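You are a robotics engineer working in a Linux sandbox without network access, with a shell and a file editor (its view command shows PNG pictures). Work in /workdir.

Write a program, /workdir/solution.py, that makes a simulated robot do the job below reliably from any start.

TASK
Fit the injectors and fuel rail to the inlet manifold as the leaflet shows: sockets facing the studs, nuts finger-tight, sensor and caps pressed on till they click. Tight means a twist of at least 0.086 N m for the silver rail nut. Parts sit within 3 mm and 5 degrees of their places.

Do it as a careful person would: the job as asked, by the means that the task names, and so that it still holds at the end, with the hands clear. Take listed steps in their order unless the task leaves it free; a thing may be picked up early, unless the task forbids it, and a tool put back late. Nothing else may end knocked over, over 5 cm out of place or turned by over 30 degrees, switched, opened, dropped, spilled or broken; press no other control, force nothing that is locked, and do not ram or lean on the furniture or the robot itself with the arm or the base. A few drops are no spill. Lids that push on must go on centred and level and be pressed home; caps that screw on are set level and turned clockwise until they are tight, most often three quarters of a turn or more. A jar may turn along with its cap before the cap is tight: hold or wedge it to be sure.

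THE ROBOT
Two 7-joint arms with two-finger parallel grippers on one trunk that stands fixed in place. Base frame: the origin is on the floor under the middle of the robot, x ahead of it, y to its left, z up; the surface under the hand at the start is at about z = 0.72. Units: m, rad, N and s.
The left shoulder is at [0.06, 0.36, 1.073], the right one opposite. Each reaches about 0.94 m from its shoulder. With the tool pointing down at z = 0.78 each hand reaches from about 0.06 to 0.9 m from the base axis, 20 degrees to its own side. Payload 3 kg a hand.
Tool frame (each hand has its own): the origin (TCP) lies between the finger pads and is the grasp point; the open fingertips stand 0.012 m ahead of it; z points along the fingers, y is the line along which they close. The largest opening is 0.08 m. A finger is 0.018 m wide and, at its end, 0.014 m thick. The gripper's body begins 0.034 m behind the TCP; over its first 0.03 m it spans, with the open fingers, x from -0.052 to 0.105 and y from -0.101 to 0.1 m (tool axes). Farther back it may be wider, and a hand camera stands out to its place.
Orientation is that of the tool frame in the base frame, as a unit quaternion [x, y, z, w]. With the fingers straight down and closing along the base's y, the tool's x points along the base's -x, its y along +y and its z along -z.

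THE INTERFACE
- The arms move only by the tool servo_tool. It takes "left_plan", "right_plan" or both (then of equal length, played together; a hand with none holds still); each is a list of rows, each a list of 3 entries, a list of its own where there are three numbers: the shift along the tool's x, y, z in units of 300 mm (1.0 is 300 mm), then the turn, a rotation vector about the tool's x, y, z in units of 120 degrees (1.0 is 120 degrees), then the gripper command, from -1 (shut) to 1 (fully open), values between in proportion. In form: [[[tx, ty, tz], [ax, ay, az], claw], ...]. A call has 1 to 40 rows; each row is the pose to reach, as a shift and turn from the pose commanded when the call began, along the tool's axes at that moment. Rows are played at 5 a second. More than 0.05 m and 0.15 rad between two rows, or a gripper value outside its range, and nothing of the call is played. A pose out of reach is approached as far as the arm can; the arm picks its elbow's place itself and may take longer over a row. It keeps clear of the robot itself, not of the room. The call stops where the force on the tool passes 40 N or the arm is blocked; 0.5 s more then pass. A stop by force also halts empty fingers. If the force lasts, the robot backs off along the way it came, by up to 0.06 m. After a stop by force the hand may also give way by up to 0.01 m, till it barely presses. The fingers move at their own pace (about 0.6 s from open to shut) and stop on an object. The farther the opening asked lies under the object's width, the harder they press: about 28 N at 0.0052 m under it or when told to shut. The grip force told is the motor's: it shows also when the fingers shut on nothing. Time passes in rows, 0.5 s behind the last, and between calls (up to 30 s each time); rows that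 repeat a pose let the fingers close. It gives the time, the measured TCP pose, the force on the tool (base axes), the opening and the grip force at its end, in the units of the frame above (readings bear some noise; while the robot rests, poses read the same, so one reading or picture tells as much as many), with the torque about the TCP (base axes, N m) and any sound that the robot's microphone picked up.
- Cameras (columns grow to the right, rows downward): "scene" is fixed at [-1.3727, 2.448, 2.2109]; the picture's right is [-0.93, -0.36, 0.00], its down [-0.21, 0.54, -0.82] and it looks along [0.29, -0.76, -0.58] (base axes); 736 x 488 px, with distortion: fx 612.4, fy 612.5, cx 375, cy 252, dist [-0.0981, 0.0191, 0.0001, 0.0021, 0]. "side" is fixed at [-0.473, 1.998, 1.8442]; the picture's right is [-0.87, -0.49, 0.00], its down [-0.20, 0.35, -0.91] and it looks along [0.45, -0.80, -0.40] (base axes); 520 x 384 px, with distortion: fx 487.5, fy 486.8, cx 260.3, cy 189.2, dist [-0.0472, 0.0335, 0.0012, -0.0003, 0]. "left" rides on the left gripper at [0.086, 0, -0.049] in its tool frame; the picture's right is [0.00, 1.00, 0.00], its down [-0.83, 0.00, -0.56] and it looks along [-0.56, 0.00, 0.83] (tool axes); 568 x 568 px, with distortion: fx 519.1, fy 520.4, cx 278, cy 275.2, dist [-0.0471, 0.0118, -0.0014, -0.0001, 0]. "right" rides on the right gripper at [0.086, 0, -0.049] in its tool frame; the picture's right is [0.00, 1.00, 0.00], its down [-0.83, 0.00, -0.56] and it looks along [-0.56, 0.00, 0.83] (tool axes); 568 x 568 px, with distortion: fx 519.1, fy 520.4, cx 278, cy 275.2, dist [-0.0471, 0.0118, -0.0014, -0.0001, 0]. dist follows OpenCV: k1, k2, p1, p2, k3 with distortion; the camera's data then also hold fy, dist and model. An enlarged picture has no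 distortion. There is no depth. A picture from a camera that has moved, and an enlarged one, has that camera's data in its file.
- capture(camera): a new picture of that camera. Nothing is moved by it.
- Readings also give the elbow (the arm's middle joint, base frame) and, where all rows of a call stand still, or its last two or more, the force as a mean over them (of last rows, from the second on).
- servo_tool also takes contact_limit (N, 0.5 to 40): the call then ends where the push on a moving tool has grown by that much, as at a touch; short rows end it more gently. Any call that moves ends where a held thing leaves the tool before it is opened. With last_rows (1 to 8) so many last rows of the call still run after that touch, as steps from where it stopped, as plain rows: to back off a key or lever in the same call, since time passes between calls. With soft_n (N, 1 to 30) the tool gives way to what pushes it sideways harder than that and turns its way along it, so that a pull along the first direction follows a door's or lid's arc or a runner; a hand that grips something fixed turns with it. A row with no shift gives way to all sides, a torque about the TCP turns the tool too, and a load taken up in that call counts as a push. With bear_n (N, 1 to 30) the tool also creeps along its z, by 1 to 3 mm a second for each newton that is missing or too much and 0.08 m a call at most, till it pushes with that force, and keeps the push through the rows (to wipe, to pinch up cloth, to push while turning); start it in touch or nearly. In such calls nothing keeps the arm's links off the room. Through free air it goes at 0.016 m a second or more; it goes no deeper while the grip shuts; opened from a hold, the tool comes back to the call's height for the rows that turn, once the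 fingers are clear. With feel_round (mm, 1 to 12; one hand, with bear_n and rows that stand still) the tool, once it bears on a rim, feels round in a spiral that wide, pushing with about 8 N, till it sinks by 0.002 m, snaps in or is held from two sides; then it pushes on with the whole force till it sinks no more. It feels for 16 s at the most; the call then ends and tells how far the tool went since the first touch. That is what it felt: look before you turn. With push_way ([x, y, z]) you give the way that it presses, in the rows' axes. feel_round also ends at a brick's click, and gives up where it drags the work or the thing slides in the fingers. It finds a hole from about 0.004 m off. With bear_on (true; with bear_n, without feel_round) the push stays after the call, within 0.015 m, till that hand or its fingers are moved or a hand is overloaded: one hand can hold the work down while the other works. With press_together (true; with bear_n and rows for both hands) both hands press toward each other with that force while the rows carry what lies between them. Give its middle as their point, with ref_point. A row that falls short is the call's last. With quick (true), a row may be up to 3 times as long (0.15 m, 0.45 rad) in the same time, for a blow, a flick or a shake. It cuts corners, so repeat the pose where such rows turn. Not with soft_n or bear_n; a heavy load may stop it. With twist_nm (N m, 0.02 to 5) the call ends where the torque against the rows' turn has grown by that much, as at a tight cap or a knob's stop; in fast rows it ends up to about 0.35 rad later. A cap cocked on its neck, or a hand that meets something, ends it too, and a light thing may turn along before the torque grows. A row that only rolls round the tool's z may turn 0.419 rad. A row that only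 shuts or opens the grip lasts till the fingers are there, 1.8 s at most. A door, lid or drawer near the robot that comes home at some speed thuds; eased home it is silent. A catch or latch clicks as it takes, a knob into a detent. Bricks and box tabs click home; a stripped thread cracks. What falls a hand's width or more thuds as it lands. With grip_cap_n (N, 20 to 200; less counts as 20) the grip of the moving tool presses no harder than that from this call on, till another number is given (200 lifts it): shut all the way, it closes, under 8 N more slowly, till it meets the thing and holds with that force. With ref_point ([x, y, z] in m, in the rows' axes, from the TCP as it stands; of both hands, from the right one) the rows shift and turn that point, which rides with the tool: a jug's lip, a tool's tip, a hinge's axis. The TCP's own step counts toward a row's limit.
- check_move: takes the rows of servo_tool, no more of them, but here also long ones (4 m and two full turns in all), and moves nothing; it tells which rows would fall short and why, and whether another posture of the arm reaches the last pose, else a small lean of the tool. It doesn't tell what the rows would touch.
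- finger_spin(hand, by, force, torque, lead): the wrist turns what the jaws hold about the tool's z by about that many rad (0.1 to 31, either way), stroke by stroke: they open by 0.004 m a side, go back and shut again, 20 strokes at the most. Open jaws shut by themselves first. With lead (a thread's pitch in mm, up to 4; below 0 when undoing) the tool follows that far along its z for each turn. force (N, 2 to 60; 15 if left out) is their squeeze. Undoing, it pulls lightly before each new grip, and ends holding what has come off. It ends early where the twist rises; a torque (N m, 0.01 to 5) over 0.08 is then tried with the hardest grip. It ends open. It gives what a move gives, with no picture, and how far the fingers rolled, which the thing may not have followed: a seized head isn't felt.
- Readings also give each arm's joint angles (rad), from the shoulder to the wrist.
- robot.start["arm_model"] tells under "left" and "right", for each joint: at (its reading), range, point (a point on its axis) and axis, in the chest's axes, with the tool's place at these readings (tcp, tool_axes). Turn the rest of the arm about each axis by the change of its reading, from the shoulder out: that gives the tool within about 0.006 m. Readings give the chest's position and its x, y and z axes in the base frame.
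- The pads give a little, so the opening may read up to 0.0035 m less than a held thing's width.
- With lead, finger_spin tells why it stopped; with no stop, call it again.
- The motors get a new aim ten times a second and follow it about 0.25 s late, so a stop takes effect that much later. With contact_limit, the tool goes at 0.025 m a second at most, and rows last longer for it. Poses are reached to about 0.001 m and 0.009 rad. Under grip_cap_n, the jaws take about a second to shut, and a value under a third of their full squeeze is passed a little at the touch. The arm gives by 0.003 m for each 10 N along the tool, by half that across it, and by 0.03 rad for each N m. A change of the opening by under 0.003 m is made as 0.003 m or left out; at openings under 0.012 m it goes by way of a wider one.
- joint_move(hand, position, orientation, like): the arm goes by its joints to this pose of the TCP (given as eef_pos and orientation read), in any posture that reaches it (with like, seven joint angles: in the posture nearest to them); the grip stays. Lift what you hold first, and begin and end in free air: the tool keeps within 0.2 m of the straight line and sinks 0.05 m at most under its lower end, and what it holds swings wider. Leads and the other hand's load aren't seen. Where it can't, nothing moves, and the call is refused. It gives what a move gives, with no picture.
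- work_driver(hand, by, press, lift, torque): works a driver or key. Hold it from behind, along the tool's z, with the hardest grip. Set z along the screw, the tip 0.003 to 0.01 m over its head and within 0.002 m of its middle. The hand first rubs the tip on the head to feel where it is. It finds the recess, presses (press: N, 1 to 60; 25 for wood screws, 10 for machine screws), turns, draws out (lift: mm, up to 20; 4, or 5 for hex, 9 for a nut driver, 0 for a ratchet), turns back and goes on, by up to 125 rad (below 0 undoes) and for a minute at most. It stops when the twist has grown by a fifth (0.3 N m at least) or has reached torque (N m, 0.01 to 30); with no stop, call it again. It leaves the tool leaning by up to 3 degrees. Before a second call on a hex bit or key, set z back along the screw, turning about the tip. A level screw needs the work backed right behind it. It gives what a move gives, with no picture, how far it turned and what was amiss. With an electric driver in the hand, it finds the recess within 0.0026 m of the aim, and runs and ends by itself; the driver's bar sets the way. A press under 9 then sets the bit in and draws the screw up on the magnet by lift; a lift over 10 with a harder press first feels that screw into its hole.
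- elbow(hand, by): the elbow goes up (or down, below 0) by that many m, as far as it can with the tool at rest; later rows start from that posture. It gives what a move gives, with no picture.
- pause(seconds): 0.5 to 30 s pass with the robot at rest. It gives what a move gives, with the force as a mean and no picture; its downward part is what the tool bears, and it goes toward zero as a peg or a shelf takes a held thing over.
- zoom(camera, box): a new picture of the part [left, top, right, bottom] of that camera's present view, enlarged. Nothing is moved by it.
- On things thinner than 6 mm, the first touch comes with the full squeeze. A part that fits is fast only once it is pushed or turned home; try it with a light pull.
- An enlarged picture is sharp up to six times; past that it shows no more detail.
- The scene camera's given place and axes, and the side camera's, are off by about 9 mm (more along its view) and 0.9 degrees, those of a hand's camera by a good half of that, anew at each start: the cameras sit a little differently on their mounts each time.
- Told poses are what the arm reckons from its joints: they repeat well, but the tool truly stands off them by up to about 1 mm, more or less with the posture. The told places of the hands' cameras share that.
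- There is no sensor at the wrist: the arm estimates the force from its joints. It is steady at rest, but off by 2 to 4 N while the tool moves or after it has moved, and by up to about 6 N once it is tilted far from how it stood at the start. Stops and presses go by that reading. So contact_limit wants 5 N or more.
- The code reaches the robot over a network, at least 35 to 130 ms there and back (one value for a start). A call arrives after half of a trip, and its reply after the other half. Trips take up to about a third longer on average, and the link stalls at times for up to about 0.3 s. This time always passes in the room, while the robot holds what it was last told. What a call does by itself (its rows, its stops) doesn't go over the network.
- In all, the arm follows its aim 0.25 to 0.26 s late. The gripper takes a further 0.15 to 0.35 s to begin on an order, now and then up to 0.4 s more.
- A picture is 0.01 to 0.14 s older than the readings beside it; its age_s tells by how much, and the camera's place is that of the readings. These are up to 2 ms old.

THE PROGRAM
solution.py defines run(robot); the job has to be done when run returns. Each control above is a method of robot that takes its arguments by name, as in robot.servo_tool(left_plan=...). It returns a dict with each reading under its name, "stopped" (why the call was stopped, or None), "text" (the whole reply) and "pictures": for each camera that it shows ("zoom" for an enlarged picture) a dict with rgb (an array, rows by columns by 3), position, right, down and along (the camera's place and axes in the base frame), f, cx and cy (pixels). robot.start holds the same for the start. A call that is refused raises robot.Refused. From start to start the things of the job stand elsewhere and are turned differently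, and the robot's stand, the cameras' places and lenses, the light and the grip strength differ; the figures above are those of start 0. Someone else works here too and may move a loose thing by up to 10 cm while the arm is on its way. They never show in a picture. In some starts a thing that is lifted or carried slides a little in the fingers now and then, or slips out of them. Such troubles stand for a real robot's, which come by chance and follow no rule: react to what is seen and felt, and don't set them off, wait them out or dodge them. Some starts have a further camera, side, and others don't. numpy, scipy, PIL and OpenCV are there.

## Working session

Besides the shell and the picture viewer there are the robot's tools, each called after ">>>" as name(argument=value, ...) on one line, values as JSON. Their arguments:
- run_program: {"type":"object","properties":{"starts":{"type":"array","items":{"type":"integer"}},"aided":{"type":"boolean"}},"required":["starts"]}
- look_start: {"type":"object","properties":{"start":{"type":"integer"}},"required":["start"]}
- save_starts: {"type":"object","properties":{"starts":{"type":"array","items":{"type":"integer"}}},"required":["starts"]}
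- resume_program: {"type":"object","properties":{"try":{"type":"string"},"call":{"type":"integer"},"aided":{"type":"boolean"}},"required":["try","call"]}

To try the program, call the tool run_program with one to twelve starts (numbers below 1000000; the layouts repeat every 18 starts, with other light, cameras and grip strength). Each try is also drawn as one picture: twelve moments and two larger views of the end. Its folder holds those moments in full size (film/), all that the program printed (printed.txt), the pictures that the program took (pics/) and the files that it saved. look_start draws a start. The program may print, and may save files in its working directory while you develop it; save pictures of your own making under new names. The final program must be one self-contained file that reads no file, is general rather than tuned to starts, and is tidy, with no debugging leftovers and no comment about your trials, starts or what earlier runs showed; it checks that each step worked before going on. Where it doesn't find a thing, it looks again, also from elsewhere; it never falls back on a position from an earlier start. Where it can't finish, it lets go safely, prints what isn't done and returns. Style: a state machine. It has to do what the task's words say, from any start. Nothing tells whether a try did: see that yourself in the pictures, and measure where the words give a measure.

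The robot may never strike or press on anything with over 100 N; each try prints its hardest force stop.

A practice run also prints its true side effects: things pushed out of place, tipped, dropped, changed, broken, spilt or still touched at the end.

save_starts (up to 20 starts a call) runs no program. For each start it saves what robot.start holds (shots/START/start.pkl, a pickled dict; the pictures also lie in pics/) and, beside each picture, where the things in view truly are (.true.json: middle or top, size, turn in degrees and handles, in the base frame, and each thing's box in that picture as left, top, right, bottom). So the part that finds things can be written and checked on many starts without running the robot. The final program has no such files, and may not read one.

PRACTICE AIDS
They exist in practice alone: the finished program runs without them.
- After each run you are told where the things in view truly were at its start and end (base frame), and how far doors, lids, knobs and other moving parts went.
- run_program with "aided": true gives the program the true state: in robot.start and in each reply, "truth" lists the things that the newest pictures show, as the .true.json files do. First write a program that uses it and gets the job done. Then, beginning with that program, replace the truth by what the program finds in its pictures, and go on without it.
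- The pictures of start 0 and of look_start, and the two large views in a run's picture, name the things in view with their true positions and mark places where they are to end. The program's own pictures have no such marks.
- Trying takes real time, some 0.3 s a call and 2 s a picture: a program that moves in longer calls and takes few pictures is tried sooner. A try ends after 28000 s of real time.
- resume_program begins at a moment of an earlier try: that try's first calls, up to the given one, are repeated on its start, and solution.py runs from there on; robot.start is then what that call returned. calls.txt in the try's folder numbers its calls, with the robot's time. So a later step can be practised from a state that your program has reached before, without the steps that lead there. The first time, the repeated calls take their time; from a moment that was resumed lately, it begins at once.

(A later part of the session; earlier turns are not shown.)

```bash
cd /workdir && sed -n 1,420p solution.py
```

```text
"""Fit seals, injectors, spacers, fuel rail, nuts, caps and air sensor to the inlet manifold.

The hand cameras find every thing by fitting a model of it to their pictures. A planner picks
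grasps that the arms reach without touching anything, and a state machine takes the parts through
the leaflet's steps, checking each before it goes on.
"""
import itertools
import math
from collections import Counter, namedtuple
from dataclasses import dataclass, field
from functools import cache, cached_property

import cv2
import numpy as np
from scipy.spatial.transform import Rotation

MM = 1e-3
DEG = math.pi / 180
EX, EY, EZ = np.eye(3)
inverse = np.linalg.inv


# ---------------------------------------------------------------------------------------------
# Poses (4 x 4 matrices) and shapes
# ---------------------------------------------------------------------------------------------

def norm(v):
    return np.linalg.norm(v, axis=-1)


def unit(v):
    v = np.asarray(v, float)
    return v / np.maximum(norm(v), 1e-12)[..., None]


def batched(function, *arrays, size=200):
    """A function's results for long arrays, worked out piece by piece to spare memory."""
    return np.concatenate([function(*(array[k:k + size] for array in arrays)) for k in range(0, max(len(arrays[0]), 1), size)])


def pose(rotation=None, place=(0, 0, 0)):
    T = np.eye(4)
    if rotation is not None:
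        T[:3, :3] = rotation[:3, :3]
    T[:3, 3] = place
    return T


def shift(x=0.0, y=0.0, z=0.0):
    return pose(None, (x, y, z))


def turn(vector):
    return pose(cv2.Rodrigues(np.asarray(vector, float))[0])


def nudge(x):
    """The pose that shifts by x[:3] and turns by the rotation vector x[3:6]."""
    return pose(turn(x[3:6]), x[:3])


def apply(T, points):
    return np.asarray(points) @ T[:3, :3].T + T[:3, 3]


def spread_out(poses, points):
    """The points as each of many poses places them."""
    return points @ poses[:, :3, :3].transpose(0, 2, 1) + poses[:, None, :3, 3]


def moved(T, by):
    """T shifted by a vector in the outer frame."""
    return pose(T, T[:3, 3] + by)


def rotation_vector(T):
    return Rotation.from_matrix(T[..., :3, :3]).as_rotvec()


def gap(A, B):
    """Distance and angle between two poses."""
    return norm(A[:3, 3] - B[:3, 3]), norm(rotation_vector(inverse(A) @ B))


def between(A, B, share):
    return pose(A @ turn(share * rotation_vector(inverse(A) @ B)), A[:3, 3] + share * (B[:3, 3] - A[:3, 3]))


def angle(a, b):
    return math.acos(np.clip(unit(a) @ unit(b), -1, 1))


def swing(a, b):
    """The least turn that takes the direction a to the direction b."""
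    axis = np.cross(a, b)
    return turn((unit(axis) if norm(axis) > 1e-9 else frame_about(a)[:, 0]) * angle(a, b))


def frame_about(axis):
    """A rotation whose z is the given axis."""
    z = unit(axis)
    x = unit(np.cross(EY, z)) if abs(z[1]) < 0.9 else unit(np.cross(z, EZ))
    return np.column_stack([x, np.cross(z, x), z])


def jittered(poses, length, arc, random):
    """Poses moved at random along and about their own axes."""
    by = np.tile(np.eye(4), (len(poses), 1, 1))
    by[:, :3, :3] = Rotation.from_rotvec(random.normal(size=(len(poses), 3)) * arc).as_matrix()
    by[:, :3, 3] = random.normal(size=(len(poses), 3)) * length
    return poses @ by


def spins(count, over=2 * math.pi):
    return np.array([turn(EZ * over * k / count) for k in range(count)])


def lattice(reach, step):
    """The points of a grid in a cube round the origin."""
    return np.array(list(itertools.product(np.arange(-reach, reach + step / 2, step), repeat=3)))


Solid = namedtuple('Solid', 'centre half radii colour corners')    # a box has no radii


class Shape:
    """A rigid body of cones and boxes, with the edges that a camera sees. It is built in mm."""

    def __init__(self, spacing=1.0):
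        self.spacing = spacing
        self.solids = []
        self.creases = []       # (points, tangents, normal of the face that shows them, lift)
        self.sides = []         # (points on the axis, radii, axis, two normals that bound the side)

    def ring(self, base, axis, radius, height, facing=0, sunk=0.0):
        """A round edge; one that is sunk into a solid counts as lying that much farther out."""
        R = frame_about(axis)
        a = np.linspace(0, 2 * math.pi, max(16, round(2 * math.pi * radius / self.spacing)), endpoint=False)
        local = np.column_stack([radius * np.cos(a), radius * np.sin(a), np.full(len(a), height)])
        tangents = np.column_stack([-np.sin(a), np.cos(a), 0 * a]) @ R.T
        normal = np.tile(facing * R[:, 2], (len(a), 1))
        self.creases.append(((local @ R.T + base) * MM, tangents, normal, normal * sunk * MM))
        return self

    def line(self, a, b):
        a, b = np.array(a, float), np.array(b, float)
        s = self._steps(norm(b - a))
        none = np.zeros((len(s), 3))
        self.creases.append(((a + s[:, None] * (b - a)) * MM, none + unit(b - a), none, none))
        return self

    def lathe(self, base, axis, profile, colour=None, rings=(), edges=True):
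        """A body turned about an axis; the profile lists (radius, height) from the base on."""
        base, R = np.array(base, float), frame_about(axis)
        a = np.linspace(0, 2 * math.pi, 16, endpoint=False)
        circle = np.column_stack([np.cos(a), np.sin(a), 0 * a]) @ R.T
        for (r0, h0), (r1, h1) in zip(profile, profile[1:]):
            if h1 > h0:
                low, high, wide = base + R[:, 2] * h0, base + R[:, 2] * h1, max(r0, r1)
                self.solids.append(Solid(pose(R, (low + high) / 2 * MM), np.array([wide, wide, (h1 - h0) / 2]) * MM,
                                         (r0 * MM, r1 * MM), colour,
                                         np.vstack([low + r0 * circle, high + r1 * circle]) * MM))
                if edges and h1 - h0 > 2:
                    self._side(low, high, r0, r1)
        for index in rings:
            self.ring(base, axis, *profile[index])
        return self

    def box(self, low, high, colour=None, fillet=0.0, edges=True, at=np.eye(4)):
        low, high = np.array(low, float), np.array(high, float)
        middle, half = (low + high) / 2, (high - low) / 2
        centre, size = at @ pose(None, middle * MM), (half - 0.3 * fillet) * MM
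        corners = apply(centre, size * list(itertools.product((-1, 1), repeat=3)))
        self.solids.append(Solid(centre, size, None, colour, corners))
        R, origin = at[:3, :3], at[:3, 3] / MM
        for k, su, sv in itertools.product(range(3), (-1, 1), (-1, 1)) if edges else ():
            along, u, v = np.eye(3)[k], su * np.eye(3)[(k + 1) % 3], sv * np.eye(3)[(k + 2) % 3]
            a, b = (R @ (middle + (u + v + s * along) * (half - fillet)) + origin for s in (-1, 1))
            if fillet:
                self._side(a, b, fillet, fillet, (R @ u, R @ v))
            elif half[k] > 1.5:
                self.line(a, b)
        return self

    def _steps(self, length):
        count = max(2, round(length / self.spacing))
        return (np.arange(count) + 0.5) / count

    def _side(self, a, b, r0, r1, bounds=np.zeros((2, 3))):
        s = self._steps(norm(b - a))
        self.sides.append(((a + s[:, None] * (b - a)) * MM, (r0 + s * (r1 - r0)) * MM,
                           np.tile(unit(b - a), (len(s), 1)), np.tile(bounds, (len(s), 1, 1))))

    @cached_property
    def corners(self):
        return np.vstack([solid.corners for solid in self.solids])

    @cached_property
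    def middle(self):
        return (self.corners.min(0) + self.corners.max(0)) / 2

    @cached_property
    def radius(self):
        return norm(self.corners - self.middle).max()

    @cached_property
    def skin(self):
        return self.surface(4 * MM, 16 * MM)

    def surface(self, finest, coarsest):
        """Points all over the surface, closer together on small solids than on large ones."""
        points = []
        for centre, half, radii, _, _ in self.solids:
            step = np.clip(np.median(half) / 2.2, finest, coarsest)
            axes = [np.linspace(-h, h, max(2, round(2 * h / step) + 1)) for h in half]
            grid = np.stack(np.meshgrid(*axes), -1).reshape(-1, 3)
            grid = grid[(np.abs(grid) > half - 1e-9).any(1)]
            if radii is not None:
                out = np.abs(grid[:, :2]).max(1) / half[0] * np.interp(grid[:, 2], (-half[2], half[2]), radii)
                grid[:, :2] = unit(grid[:, :2]) * out[:, None]
            points.append(apply(centre, grid))
        return np.vstack(points)

    def edges(self, eye):
        """The edge points that face an eye, their tangents, and the points to test for being hidden."""
        found = []
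        if self.creases:
            p, tangent, normal, lift = (np.concatenate(column) for column in zip(*self.creases))
            found.append((p, tangent, p + lift, ((eye - p) * normal).sum(1) >= 0))
        if self.sides:
            p, radius, axis, bounds = (np.concatenate(column) for column in zip(*self.sides))
            out = eye - p
            out -= axis * (out * axis).sum(1, keepdims=True)
            lean = np.minimum(radius / np.maximum(norm(out), 1e-9), 1)[:, None]
            for sign in (-1, 1):
                normal = lean * unit(out) + sign * np.sqrt(1 - lean ** 2) * np.cross(axis, unit(out))
                rim = p + radius[:, None] * normal
                facing = (np.einsum('nij,nj->ni', bounds, normal) >= 0).all(1) & (lean[:, 0] < 0.7)
                found.append((rim, axis, rim, facing))
        points, tangents, probes, facing = (np.concatenate(column) for column in zip(*found))
        return points[facing], tangents[facing], probes[facing]

    def placed(self, T):
        return [solid._replace(centre=T @ solid.centre, corners=apply(T, solid.corners)) for solid in self.solids]


def hidden(solids, eye, points, slack=0.25 * MM):
    """Which points lie behind one of the solids, seen from the eye."""
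    result = np.zeros(len(points), bool)
    if not len(points):
        return result
    middle = points.mean(0)
    sight, spread = middle - eye, norm(points - middle).max()
    for centre, half, radii, _, _ in solids:
        share = np.clip((centre[:3, 3] - eye) @ sight / (sight @ sight), 0, 1)
        if norm(eye + share * sight - centre[:3, 3]) > spread + norm(half):
            continue
        back = inverse(centre)
        start = apply(back, points)
        way = apply(back, eye) - start
        way[np.abs(way) < 1e-9] = 1e-9
        size = np.maximum(half - slack, 0.5 * half)
        t0, t1 = (-size - start) / way, (size - start) / way
        near, far = np.minimum(t0, t1), np.maximum(t0, t1)
        if radii is None:
            near, far = near.max(1), far.min(1)
        else:
            a = (way[:, :2] ** 2).sum(1)
            b = -(start[:, :2] * way[:, :2]).sum(1) / a
            reach = b * b - ((start[:, :2] ** 2).sum(1) - (min(radii) - slack) ** 2) / a
            root = np.sqrt(np.maximum(reach, 0))
            near, far = np.maximum(near[:, 2], b - root), np.minimum(far[:, 2], b + root)
        result |= np.maximum(near, 0) < np.minimum(far, 1)
    return result


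def distance(solids, points, limit=0.03):
    """The distance from each point to the nearest of the solids, up to a limit; below zero inside."""
    columns = np.ascontiguousarray(np.reshape(points, (-1, 3)).T)
    best = np.full(columns.shape[1], limit)
    least, most = columns.min(1, initial=np.inf), columns.max(1, initial=-np.inf)
    for centre, half, radii, _, corners in solids:
        low, high = corners.min(0) - limit, corners.max(0) + limit
        if (low > most).any() or (high < least).any():
            continue
        near = np.flatnonzero((columns[2] < high[2]) & (columns[0] > low[0]) & (columns[0] < high[0])
                              & (columns[1] > low[1]) & (columns[1] < high[1]))
        if not len(near):
            continue
        x, y, z = np.abs(centre[:3, :3].T @ (columns[:, near] - centre[:3, 3:]))
        out = np.array([x - half[0], y - half[1], z - half[2]] if radii is None
                       else [np.hypot(x, y) - half[0], z - half[2]])
        signed = np.sqrt((np.maximum(out, 0) ** 2).sum(0)) + np.minimum(out.max(0), 0)
        best[near] = np.minimum(best[near], signed)
    return best.reshape(np.shape(points)[:-1])


# ---------------------------------------------------------------------------------------------
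# The things of the job
# ---------------------------------------------------------------------------------------------
# The manifold's frame lies on the bench under the middle boss; the studs stand toward -x, and y
# runs along the row of bosses. A part's frame lies in its lower end, with the same axes once the
# part is fitted.

NOTHING, GREEN, BLUE, RED, YELLOW, BLACK, GREY, METAL, PLATE, WOOD, PAPER = range(11)
ORIGIN = (0, 0, 0)
BOSSES = [(0, y) for y in (-78, 0, 78)]
STUDS = [(-40, y) for y in (-39, 39)]
PORT, NIPPLE, VALVE = (75, 60), (75, -60), (0, -88)
RACK_HOLES = [(35, y) for y in (215, 270, 325)]
BLOCK_HOLE = (35, 405)


def manifold_shape():
    shape = Shape(1.0)
    shape.box((-70, -135, 0), (110, 135, 6), PLATE)
    shape.box((-62, -112, 1), (-52, 112, 50), GREY, fillet=3)
    shape.lathe((75, 0, 36), EY, [(30, -105), (30, 95)], GREY)
    shape.lathe((75, 0, 36), EY, [(31, -125), (31, -105), (30, -105), (30, -104)], GREY, edges=False)
    shape.lathe((75, 0, 36), EY, [(26, -140), (26, -125)], GREY, edges=False)
    shape.lathe((75, 0, 36), EY, [(31, 95), (31, 116)], GREY, edges=False)
    for x, y in itertools.product((-60, 100), (-125, 125)):
        shape.lathe((x, y, 0), EZ, [(7, 6), (7, 10)], GREY, edges=False)
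    for x, y in BOSSES:
        shape.lathe((0, y, 26), EX, [(17, -52), (17, 75)], GREY)
        shape.lathe((x, y, 0), EZ, [(14, 26), (14, 56.5)], GREY)
        shape.lathe((x, y, 0), EZ, [(14, 56.5), (14, 60.5)], GREY, edges=False)
        shape.ring((x, y, 0), EZ, 9.9, 59.6, 1, sunk=1).ring((x, y, 0), EZ, 13.5, 60.5)
        shape.ring((-62, y, 26.3), -EX, 13.8, 0.05, 1)
    for x, y in STUDS:
        shape.lathe((x, y, 0), EZ, [(11, 6), (8.5, 109), (3.9, 109), (3.9, 154.1), (3, 155)], GREY, (1, 2, 4))
    shape.lathe((*PORT, 0), EZ, [(15, 36), (15, 80), (14.5, 80.5)], GREY, (2,))
    shape.ring((*PORT, 0), EZ, 6.8, 79.6, 1, sunk=1)
    shape.lathe((*NIPPLE, 0), EZ, [(9, 36), (9, 72)], GREY, (1,))
    shape.lathe((*NIPPLE, 0), EZ, [(3.6, 72), (3.6, 83), (2.6, 84)], YELLOW, (0, 1, 2))
    return shape


def holder_shape(low, high, holes, radius):
    shape = Shape(1.0).box(low, high, WOOD, fillet=0.6)
    for x, y in holes:
        shape.ring((x, y, 0), EZ, radius, high[2] - 1, 1, sunk=1).ring((x, y, 0), EZ, radius + 1, high[2], 1)
    return shape


def leaflet_shape():
    """A tent card; its frame lies under the middle of the front edge, with x toward the back."""
    shape = Shape(5.0)
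    for foot, run in ((0, 134), (193, -59)):
        shape.box((-1, -210, 0), (1, 210, math.hypot(run, 265)), PAPER,
                  at=shift(foot * MM) @ turn(EY * math.atan2(run, 265)))
    return shape


def bush_shape(radius, height, bore, colour):
    shape = Shape(0.4).lathe(ORIGIN, EZ, [(radius, 0.3), (radius, height - 0.3)], colour)
    for end, facing in ((0, -1), (height, 1)):
        shape.ring(ORIGIN, EZ, radius, end - 0.6 * facing)
        shape.ring(ORIGIN, EZ, bore, end - facing, facing, sunk=1)
    return shape


def cap_shape(colour):
    shape = Shape(0.4).lathe(ORIGIN, EZ, [(7.5, 0.3), (7.5, 16.6)], colour)
    shape.ring(ORIGIN, EZ, 7.5, 0.6).ring(ORIGIN, EZ, 7.5, 13).ring(ORIGIN, EZ, 6.6, 17, 1)
    return shape.ring(ORIGIN, EZ, 4.4, 0, -1).ring(ORIGIN, EZ, 6.6, 0, -1)


def nut_shape():
    shape = Shape(0.4).lathe(ORIGIN, EZ, [(8.5, 0), (8.5, 1.5)], METAL, (0, 1))
    for spin in spins(3, math.pi):
        shape.box((-3.75, -6.5, 1.5), (3.75, 6.5, 11), METAL, edges=False, at=spin)
    corners = [apply(spin, (7.5, 0, 0)) for spin in spins(6)]
    for a, b in zip(corners, corners[1:] + corners[:1]):
        shape.line(a + 11 * EZ, b + 11 * EZ).line(a + 2.5 * EZ, a + 11 * EZ)
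    return shape.ring(ORIGIN, EZ, 4.25, 11, 1).ring(ORIGIN, EZ, 4.25, 0, -1)


def injector_shape():
    shape = Shape(0.5)
    shape.lathe(ORIGIN, EZ, [(3.5, 0), (4.55, 1.5), (4.55, 24), (8.4, 24), (8.4, 40.3)], METAL, (0, 3))
    shape.lathe(ORIGIN, EZ, [(8.5, 40.3), (8.5, 65.3), (7.8, 66)], BLUE, (0, 1, 2))
    shape.lathe(ORIGIN, EZ, [(5.5, 66), (5.5, 77.8), (4.2, 80)], METAL, (1, 2))
    shape.ring(ORIGIN, EZ, 5.6, 73.8).ring(ORIGIN, EZ, 5.6, 76.4)
    return shape.box((-21.8, -7, 50), (-6, 7, 62), BLACK, fillet=1.5)


def sensor_shape():
    shape = Shape(0.5).lathe(ORIGIN, EZ, [(5.05, 0), (6.55, 1.5), (6.55, 13)], BLACK, (0, 1))
    shape.ring(ORIGIN, EZ, 6.7, 5.25).ring(ORIGIN, EZ, 6.7, 6.95)
    shape.box((-11.9, -10.9, 13), (11.9, 10.9, 29), BLACK, fillet=2.5)
    return shape.box((-26, -7, 17), (-11, 7, 27), METAL, fillet=1.2)


def rail_shape():
    shape = Shape(1.0).box((-9.4, -100, 10.6), (9.4, 100, 28), YELLOW, fillet=2.5)
    for x, y in BOSSES:
        shape.lathe((x, y, 0), EZ, [(10.5, 0), (10.5, 11)], YELLOW, (0,))
    for x, y in STUDS:
        shape.box((-50, y - 10, 24), (-8, y + 10, 28), YELLOW, fillet=0.8).ring((x, y, 0), EZ, 4.7, 27.5, 1, sunk=1)
    shape.lathe((*VALVE, 0), EZ, [(3.65, 28), (3.65, 39), (2.65, 40)], YELLOW, (0, 1, 2))
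    return shape.lathe((0, 0, 19.2), EY, [(3.85, 100), (3.85, 122)], YELLOW, (1,))


def hand_shape():
    """The gripper's body with its camera and the wrist, in the tool frame."""
    shape = Shape()
    for x, y, front in ((16, 89, -34), (12, 96, -36), (20, 90, -38), (12, 102, -41), (18.5, 98, -46), (27, 25, -60)):
        shape.box((-x, -y, -112), (x, y, front), edges=False)
    shape.box((-51, -17, -80), (-20, 17, -44.5), edges=False)
    shape.box((-11.5, -12, -28), (11.5, 12, -4.5), edges=False, at=shift(82.5 * MM, 0, -51 * MM) @ turn(-0.6 * EY))
    shape.box((0, -7, -5), (75, 7, 5), edges=False, at=shift(25 * MM, 0, -95 * MM) @ turn(-0.45 * EY))
    shape.box((30, -28, -155), (92, 28, -112), edges=False, at=turn(45 * DEG * EZ))
    return shape.lathe(ORIGIN, EZ, [(48, -260), (48, -110)], edges=False)


def finger_shape():
    """The finger on the side of +y, with its pad at y = 0."""
    shape = Shape().box((-9, 0, -6), (9, 14, 12), edges=False)
    return shape.box((-9.5, 5, -15), (9.5, 20, -6), edges=False).box((-10.5, 8, -34), (10.5, 26, -15), edges=False)
```

```bash
cd /workdir && md5sum solution.py && cp solution.py cache/solution_final_candidate1.py && sed -n '/^class Job/,$p' solution.py | head -520
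```

```text
06c3ae3400f46ff14c8c9dd14889ab85  solution.py
class Job:
    """The state machine. Each state is a method that gives the next one, or raises Trouble."""

    def __init__(self, robot):
        self.link = Link(robot)
        self.arms = [Arm(self.link, name) for name in ('left', 'right')]
        self.bench = Bench()
        self.seats = leaflet_seats()
        self.arm = self.arms[1]         # the one at work; the other is parked before it moves
        self.views = []
        self.seat = self.hop = None
        self.hemmed = None              # a part that no neat grip takes to its seat
        self.held = None                # the part in the hand
        self.home = None                # the tool's pose with that part in its place
        self.sought = None              # where a lost part was last
        self.clues = []                 # the views in which it was missed
        self.shunned = []               # tool poses that have failed
        self.misses = 0                 # how often the held part has not got to its place
        self.review_due = False

    def run(self):
        state = self.survey
        while state is not None:
            seat = self.seat or self.seats[-1]
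            seat.effort += 1
            try:
                state = state() if seat.effort < PATIENCE else self.give_up()
            except SETBACKS as trouble:
                print(f'Trouble in {state.__name__}: {trouble}')
                seat.effort += 3
                state = self.recover

    # ----- helpers -----

    def use(self, arm):
        if arm is not self.arm:
            self.park()
            self.arm = arm
        return arm

    def park(self):
        self.arm.travel(pose(DOWN, (0.4, 0.6 * self.arm.side, 1.12)), self.bench)

    def sweep(self, stations):
        """Wide views from above the bench."""
        for arm in self.arms:
            for x, y, pitch in stations:
                tool = pose(DOWN @ turn(pitch * EY), (x, y * arm.side, 1.12))
                if np.isfinite(arm.chain.solve(tool[None])[1][0]):
                    self.use(arm).travel(tool, self.bench, opening=WIDE)
                    yield arm.look()

    def views_of(self, point, arms, directions, distances=(0.3, 0.38, 0.46), radius=None):
        """Views of a point from some slants and headings, each by the first arm that can take it."""
        for slant, heading in directions:
            for arm in arms:
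                if (tool := arm.viewpoint(point, distances, slant * DEG, heading * DEG, self.bench)) is not None:
                    self.use(arm).travel(tool, self.bench, opening=WIDE)
                    yield arm.look(point if radius else None, radius)
                    break

    def nearest_arms(self, point):
        return sorted(self.arms, key=lambda arm: -arm.side * point[1] - 0.1 * (arm is self.arm))

    def planner(self, part, arms=None):
        return Planner(self.bench, arms or self.arms, part, self.shunned)

    def follow_hand(self):
        self.held.pose = self.arm.tool @ inverse(self.hop.grip)

    def is_holding(self):
        return self.arm.opening > max(self.arm.aim + 0.7 * MM, 3.5 * MM)

    def let_go(self):
        arm = self.arm
        if self.held is not None:
            arm.grip(self.hop.width + 7 * MM)
        self.held = None
        arm.go(arm.tool @ shift(z=-0.015), step=0.008)
        arm.go(arm.tool @ shift(z=0.015 - BACK_OFF), step=0.025, rest=1)

    def lose(self, part, views=()):
        self.bench.forget(part)
        self.sought, self.clues, self.held = part.point, list(views), None

    def height_left(self):
        return self.arm.tool[2, 3] - self.home[2, 3]

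    # ----- finding things -----

    def survey(self):
        """Find the bench top, the manifold and the leaflet, whose printed side faces the robot."""
        bench, self.views = self.bench, self.views[-8:]
        for stations in (SWEEP, SECOND_SWEEP):
            self.views += self.sweep(stations)
            bench.find_outline(self.views)
            bench.manifold = bench.find_large(MANIFOLD, PLATE, self.views, [], (-0.01, 0.02, 0.05), range(0, 360, 20))
            if bench.manifold is not None:
                bench.leaflet = bench.find_large(LEAFLET, PAPER, self.views, bench.fixture, (0.05, 0.12, 0.2), range(-75, 76, 15))
                if bench.leaflet is not None:
                    break
        return self.give_up if bench.manifold is None else self.calibrate

    def calibrate(self):
        """Measure the manifold's place and the cameras' mounts together, then find the parts."""
        bench, fits = self.bench, []
        for arm in self.arms[::-1]:
            views = list(self.views_of(apply(bench.manifold, (0.01, 0, 0.06)), [arm], ((35, -65), (5, -10), (45, 0), (35, 65))))
            self.views += views
            if views:
                T, found = fit_edges(MANIFOLD, bench.manifold, views, (10, 10, 3, 0, 0, 3), 8 * MM, calibrate=True)
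                fits.append((found, T, arm, views))
        most, best, *_ = max(fits, key=lambda fit: fit[0], default=(0, None))
        agreeing = {arm: T for _, T, arm, _ in fits if most > 0.44 and gap(T, best)[0] < 2.5 * MM}
        for _, _, arm, views in fits:
            if arm not in agreeing:
                arm.camera.mount = arm.told_mount
                if agreeing:
                    fit_edges(MANIFOLD, best, views, (1, 1, 1, 0, 0, 0.2), 10 * MM, calibrate=True)
        if not agreeing:
            self.seats[-1].effort += PATIENCE // 4
            raise Trouble("the manifold's edges are not where they should be")
        bench.manifold = between(*(agreeing.get(arm, best) for arm in self.arms), 0.5)
        bench.height = bench.manifold[2, 3] + 0.5 * MM
        bench.scan(self.views)
        self.views = None
        return self.choose

    def search(self):
        """Look round, first where a lost part was last, till all parts of the next seat's kind are found."""
        def around(point, directions):
            return self.views_of(point, self.nearest_arms(point), directions) if point is not None else ()
        middle = apply(self.bench.manifold, (0.01, 0, 0.03))
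        looks = itertools.chain(around(self.sought, ((10, 0), (30, 70), (30, -70))), self.sweep(SWEEP),
                                around(middle, ((0, 0), (25, 100), (25, -100), (15, 180))), self.sweep(SECOND_SWEEP))
        views, self.sought, self.clues = self.clues, None, []
        self.bench.scan(views)
        while self.bench.missing(self.seat.kind) and (view := next(looks, None)):
            views = views[-2:] + [view]
            self.bench.scan(views, [view])
        if not self.bench.loose(self.seat.kind):
            self.seat.effort += PATIENCE // 4
            print(f'No {self.seat.kind.name} is to be seen')
        return self.choose

    # ----- moving a part -----

    def choose(self):
        """Take the leaflet's next seat, and plan a hop for one of the parts that fit it."""
        seat = next((seat for seat in self.seats if seat.part is None), None)
        if seat is not self.seat:
            self.seat, self.shunned = seat, []
            self.review_due |= seat is None or seat.kind is RAIL
        if self.review_due:
            return self.review
        if seat is None:
            return self.finish
        parts = self.bench.loose(seat.kind)
        if not parts:
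            return self.search
        if self.hop is not None and self.hop.part in parts and not self.shunned:
            parts = [self.hop.part]
        routes = {part: self.planner(part).route(part.pose, seat, part.standing) for part in parts}
        self.hemmed = next((part for part, hop in routes.items() if hop is None), None)
        if self.hemmed is not None:
            return self.extract if self.hemmed.inspected else self.inspect
        self.hop = (max if seat.kind is INJECTOR and not self.shunned else min)(routes.values(), key=lambda hop: hop.cost)
        return self.approach

    def close_views(self, part, arms):
        shape, heading = part.kind.shape, (0, 50, -50)[part.refusals % 3]
        directions = (30, heading + 60), (30, heading - 60)
        return list(self.views_of(apply(part.pose, shape.middle), arms, directions, (0.2, 0.26, 0.32), shape.radius + 0.025))

    def inspect(self):
        """Look closely at a part for which no grip was found."""
        part = self.hemmed
        views = self.close_views(part, self.nearest_arms(part.point))
        seen = self.bench.refit(part, views)
        if seen is None:
            self.lose(part, views)
            return self.search
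        part.pose, part.views, part.inspected = seen.pose, seen.views, True
        return self.choose

    def extract(self):
        """Plan a longer route for that part, or any pinch that takes it, or else a neighbour, to a free spot."""
        part = self.hemmed
        skin = apply(part.pose, part.kind.shape.skin)
        gaps = {other: distance(other.solids, skin).min() for other in self.bench.parts if not other.fitted}
        pinched = (self.planner(other).extraction() for other in sorted(gaps, key=gaps.get) if gaps[other] < 0.025)
        planner = self.planner(part)
        hop = (planner.route(part.pose, self.seat, part.standing, spots=2) or next(filter(None, pinched), None)
               or planner.fishing())
        if hop is None:
            print(f'No grip reaches one {part.kind.name}')
            part.refusals, part.inspected = part.refusals + 1, False
            return self.choose
        self.hop = hop
        return self.approach if hop.drag is None else self.fish

    def fish(self):
        """Bring the hand over a well; if the part's thin end isn't there yet, drag it there under the shut fingertips."""
        hop, bench = self.hop, self.bench
        arm, part = self.use(hop.arm), hop.part
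        part.fished, part.inspected = part.fished + 1, False
        arm.travel(hop.pick @ shift(z=-0.075), bench, opening=hop.opening * (not hop.drag.any()))
        self.hop = hop._replace(pick=moved(hop.pick, bench.drift(arm.look(hop.pick[:3, 3], 0.06), MANIFOLD)))
        if not hop.drag.any():
            return self.pick
        start = moved(self.hop.pick @ shift(-2.5 * MM, 0, -2 * MM), -hop.drag / 2)
        arm.go(start @ shift(z=-0.035))
        if arm.creep(start, 6, GENTLE) > 14 * MM:
            raise Trouble('the fingers have met something')
        arm.go(moved(arm.tool, hop.drag), step=1 * MM, rest=2, bear_n=5)
        arm.creep(arm.tool @ shift(z=-0.05), 15)
        part.pose, part.views = moved(part.pose, 0.7 * hop.drag), []
        return self.inspect

    def approach(self):
        """Bring the open hand before the part, and look whether it lies as thought."""
        hop, bench = self.hop, self.bench
        arm, part, shape = self.use(hop.arm), hop.part, hop.part.kind.shape
        before = hop.pick @ shift(z=-BACK_OFF)
        unsure = not bench.in_sight(part, before @ arm.camera.mount) or (not part.standing and bench.leans(part.kind, part.pose))
        views = self.close_views(part, [arm]) if unsure and not part.inspected else []
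        self.shunned.append(hop.pick)
        arm.travel(before, bench, opening=hop.opening)
        self.shunned.pop()
        views.append(arm.look(apply(part.pose, shape.middle), shape.radius + 0.02))
        seen = bench.refit(part, views)
        if seen is None:
            self.lose(part, views)
            return self.search
        strayed = norm(seen.point - part.point)
        part.pose, part.views, part.inspected = seen.pose, seen.views, True
        planner = self.planner(part, [arm])
        hop = (planner.extraction(part.pose @ hop.grip) if hop.rough
               else next(iter(planner.hops(part.pose, part.standing, hop.target[None], hop.seat, 40)), None))
        if hop is None:
            return self.choose
        self.hop = hop
        length, swept = gap(arm.tool, self.hop.pick @ shift(z=-BACK_OFF))
        return self.pick if length < 0.015 and swept < 0.25 and strayed < 6 * MM else self.approach

    def pick(self):
        hop, arm, part = self.hop, self.arm, self.hop.part
        self.shunned.append(hop.pick)
        part.inspected = False
        arm.go(hop.pick @ shift(z=-0.05), opening=hop.opening)
        if arm.creep(hop.pick @ shift(z=-0.016), 10) > 4 * MM or arm.creep(hop.pick) > 2.5 * MM:
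            raise Trouble('the fingers have met something')
        x, _, z = apply(inverse(hop.pick), arm.tool[:3, 3])
        arm.grip(hop.width - 6 * MM if part.kind is SEAL else 0)
        as_planned = -(6.8 if part.kind is SEAL else 3.5) * MM < arm.opening - hop.width < 2.5 * MM
        if not self.is_holding() or not (as_planned or hop.rough):
            arm.grip(hop.opening)
            raise Trouble(f'the grip on the {part.kind.name} is wrong')
        self.hop, self.held, self.misses = hop._replace(grip=hop.grip @ shift(x, 0, z)), part, 0
        caught = arm.creep(moved(arm.tool, hop.lift), 15) > 8 * MM
        if not self.is_holding():
            self.held = None
            raise Trouble(f'the {part.kind.name} has fallen back')
        part.standing, part.views = False, []
        if caught:
            raise Trouble(f'the {part.kind.name} is caught')
        self.shunned.pop()
        return self.carry if hop.drag is None else self.set_aside

    def carry(self):
        """Hold the part over its target, and see there how both really stand."""
        hop, arm, part, bench = self.hop, self.arm, self.held, self.bench
        self.follow_hand()
        if not self.is_holding():
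            raise Trouble(f'the {part.kind.name} has slipped out')
        over = moved(hop.target @ hop.grip, ((hop.seat.way * MM if hop.seat else 0.03 * hop.rough) + HOVER) * EZ)
        arm.travel(over, bench, part)
        self.follow_hand()
        view = arm.look(apply(part.pose, 0.4 * part.kind.shape.middle), max(0.045, part.kind.shape.radius + 0.01))
        seen, sure = bench.in_hand(part, view, hop.width)
        self.hop = hop._replace(grip=inverse(seen) @ view.tool) if sure else hop
        self.follow_hand()
        if not self.is_holding():
            raise Trouble(f'the {part.kind.name} has slipped out')
        if hop.seat and not sure and self.seat.effort < PATIENCE // 2:
            return self.set_aside
        drift = bench.drift(view, hop.seat.shape) if hop.seat else np.zeros(3)
        self.home = moved(hop.target @ self.hop.grip, drift)
        length, swept = gap(hop.grip, self.hop.grip)
        if length > 5 * MM or swept > 6 * DEG or (hop.seat and not self.planner(part).fits(arm, self.home, hop.width)):
            self.misses += 0.5
            return self.replan
        return self.insert if hop.seat else self.put_down

    def replan(self):
        """Find where the held part can go with the grip that it has; after two misses, put it down."""
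        self.follow_hand()
        self.review_due |= self.misses >= 2
        hop = self.planner(self.held, [self.arm]).onward(self.hop, self.seat if self.misses < 2 else None)
        if hop is None or self.misses > 5:
            return self.set_aside
        self.hop = hop
        return self.carry

    def set_aside(self):
        """Lower the held part onto a free spot as it is, and look for it there."""
        arm, part = self.arm, self.held
        self.follow_hand()
        low = apply(part.pose, part.kind.shape.corners)[:, 2].min()
        spot = self.planner(part, [arm]).free_spots()[0]
        arm.travel(pose(arm.tool, spot + (arm.tool[2, 3] - low + 0.06) * EZ), self.bench, part)
        arm.creep(pose(arm.tool, spot), 6)
        self.follow_hand()
        self.let_go()
        self.lose(part)
        return self.search

    def put_down(self):
        self.arm.creep(moved(self.home, -2 * MM * EZ), 6, GENTLE)
        return self.release

    def insert(self):
        """Lower the part into its seat, feeling for the hole if it lands on the rim."""
        arm, seat = self.arm, self.hop.seat
        snaps, clicks = seat.final and seat.kind in SNAPPING, self.link.clicks
        end = THREAD if seat.kind is NUT else 0
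        lodged = end + (2.2 if seat.kind in (NUT, SEAL) else 4.5) * MM
        arm.creep(moved(self.home, (seat.way + 3) * MM * EZ))
        for limit in (7, 13):
            if self.height_left() > end + 1.5 * MM:
                arm.creep(moved(self.home, -2 * MM * EZ), limit, GENTLE)
        if self.height_left() > lodged:
            arm.push(10, feel_round=4)
        if self.height_left() > lodged:
            arm.creep(moved(arm.tool, -(self.height_left() + 2 * MM) * EZ), 8)
        if self.height_left() > lodged or not self.is_holding():
            raise Trouble(f'the {seat.kind.name} does not go in')
        for force in (14, 22, 30) if snaps else ():
            if self.link.clicks == clicks:
                arm.press(force)
        self.held.clicked = self.link.clicks > clicks
        if seat.kind is NUT:
            self.held.pose = moved(self.hop.target, THREAD * EZ)
            self.home = moved(self.home, np.clip(self.height_left() - THREAD, -1.5 * MM, 1.5 * MM) * EZ)
            return self.tighten
        return self.release

    def tighten(self):
        """Run the nut down, keeping the fingers level with it, till it has twice withstood the twist."""
        arm, nut = self.arm, self.hop.part
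        self.held, above, firm = None, nut.pose[2, 3] - self.hop.target[2, 3], 0
        for stint in range(8):
            if stint or arm.aim > 0:
                level = pose(swing(arm.tool[:3, 2], self.home[:3, 2]) @ arm.tool, self.home[:3, 3] + max(above, 0) * EZ)
                arm.creep(level)
            reply = self.link.call('finger_spin', hand=arm.name, by=15.5, lead=PITCH / MM, torque=TWIST)
            arm.aim = arm.opening
            above -= float(reply.get('fingers rolled', 0)) / (2 * math.pi) * PITCH
            firm = firm + 1 if any(word in (reply['stopped'] or '') for word in ('twist', 'too hard')) else 0
            if firm == 2 or above < -5 * MM:
                break
        nut.clicked = firm == 2
        if arm.opening < BARE_STUD:
            self.let_go()
            self.lose(nut)
            return self.search
        return self.release

    def release(self):
        hop = self.hop
        self.let_go()
        hop.part.pose, hop.part.standing = hop.target, hop.seat is not None
        if hop.seat is None:
            hop.part.pose = hop.part.kind.settled(hop.target, self.bench.height)
        return self.check if hop.seat and hop.seat.final else self.choose

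    # ----- checking -----

    def check(self):
        """See that the part sits in its seat."""
        seat, part = self.seat, self.hop.part
        view = self.arm.look(apply(part.pose, part.kind.shape.middle), max(0.04, part.kind.shape.radius + 0.01))
        if self.sits(seat, part, [view]) and (part.clicked or part.kind not in (*SNAPPING, NUT)):
            seat.part, part.fitted = part, True
            return self.choose
        print(f'The {part.kind.name} is not home yet')
        if part not in self.bench.parts:
            return self.search
        x, y, z = part.pose[:3, 3] - self.hop.target[:3, 3]
        return self.retighten if part.kind is NUT and math.hypot(x, y) < 3 * MM and z < THREAD + 2 * MM else self.choose

    def retighten(self):
        """Come back to a nut that has taken its thread but isn't tight."""
        arm, hop = self.use(self.hop.arm), self.hop
        self.home = hop.target @ hop.grip
        arm.travel(self.home @ shift(z=-BACK_OFF), self.bench, opening=hop.width + 10 * MM)
        return self.tighten

    def sits(self, seat, part, views):
        """Whether a part sits in its seat; in doubt it is looked at closely. If not, what is known of it follows suit."""
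        bench = self.bench
        for close, most, steepest in ((False, 1.2 * MM * len(views), 2.5 * DEG), (True, 2.5 * MM, 4 * DEG)):
            views = self.close_views(part, self.nearest_arms(part.point)) + views if close else views
            home = moved(seat.home(bench), bench.drift(views[0], MANIFOLD))
            seen = bench.near_seat(part, home, views)
            if seen is not None:
                swept = gap(seen, home)[1] if part.kind.symmetry == 1 else angle(seen[:3, 2], home[:3, 2]) / 1.5
                if norm(apply(seen, part.kind.key) - apply(home, part.kind.key)) < most and swept < steepest:
                    return True
        if seen is None:
            self.lose(part, views)
        else:
            part.pose, part.views, part.standing, part.inspected = seen, views, True, True
        return False

    def review(self):
        """Look over the fitted parts that nothing sits on yet, and take back those that aren't in their seats."""
        done = [seat for seat in self.seats if seat.part is not None]
        seats = [seat for seat in done if seat.redone < 3 and not any(later.covers(seat) for later in done)]
        middle, views = apply(self.bench.manifold, (0, 0, 0.1)), {seat: [] for seat in seats}
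        for _ in self.views_of(middle, self.nearest_arms(middle), ((30, 50), (30, -50)) if seats else ()):
            for seat in seats:
                views[seat].append(self.arm.look(seat.part.point, seat.kind.shape.radius + 0.03))
        self.review_due = False
        for seat in seats:
            if not self.sits(seat, seat.part, views[seat]):
                print(f'The {seat.kind.name} has not stayed in its place')
                seat.part.fitted, seat.part = False, None
                seat.redone += 1
        return self.choose

    # ----- trouble and the end -----

    def recover(self):
        """Get clear, and take up the job again from what the hand still holds."""
        arm, hop, low = self.arm, self.hop, self.arm.tool[2, 3] < self.bench.height + 0.22
        if self.held is not None:
            self.follow_hand()
            if self.is_holding():
                self.misses += 1
                self.shunned.append(hop.target @ hop.grip)
                if not low or arm.creep(moved(arm.tool, 0.04 * EZ), 15) < 0.03:
                    return self.replan
                self.follow_hand()
                seated = gap(self.held.pose, hop.target)[0] < 0.02
                self.hop = hop._replace(target=self.held.pose, seat=hop.seat if seated else None)
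                return self.release
            self.review_due = True
            if hop.seat and norm((self.held.pose - hop.target)[:2, 3]) < 6 * MM:
                self.held.clicked = False
                return self.release
            self.lose(self.held)
            self.sought = arm.tool[:3, 3] * (1, 1, 0) + self.bench.height * EZ
        if low:
            arm.creep(arm.tool @ shift(z=-0.05), 15)
        if self.views is not None:
            return self.survey
        self.bench.scan([arm.look()])
        return self.choose if self.sought is None else self.search

    def finish(self):
        self.park()
        print('The job is done.')

    def give_up(self):
        """Set down what is held, take the hand clear, and say what is left."""
        try:
            if self.held is not None and self.is_holding():
                self.arm.creep(moved(self.arm.tool, -0.3 * EZ), 6)
                self.arm.grip(self.hop.width + 7 * MM)
            self.arm.creep(self.arm.tool @ shift(z=-0.05), 15)
            self.park()
        except SETBACKS as trouble:
            print(f'The hand could not be parked: {trouble}')
        left = Counter(seat.kind.name for seat in self.seats if seat.part is None)
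        print('Not done:', ', '.join(f'{count} x {name}' for name, count in left.items()) or 'the last look')


def run(robot):
    Job(robot).run()
```

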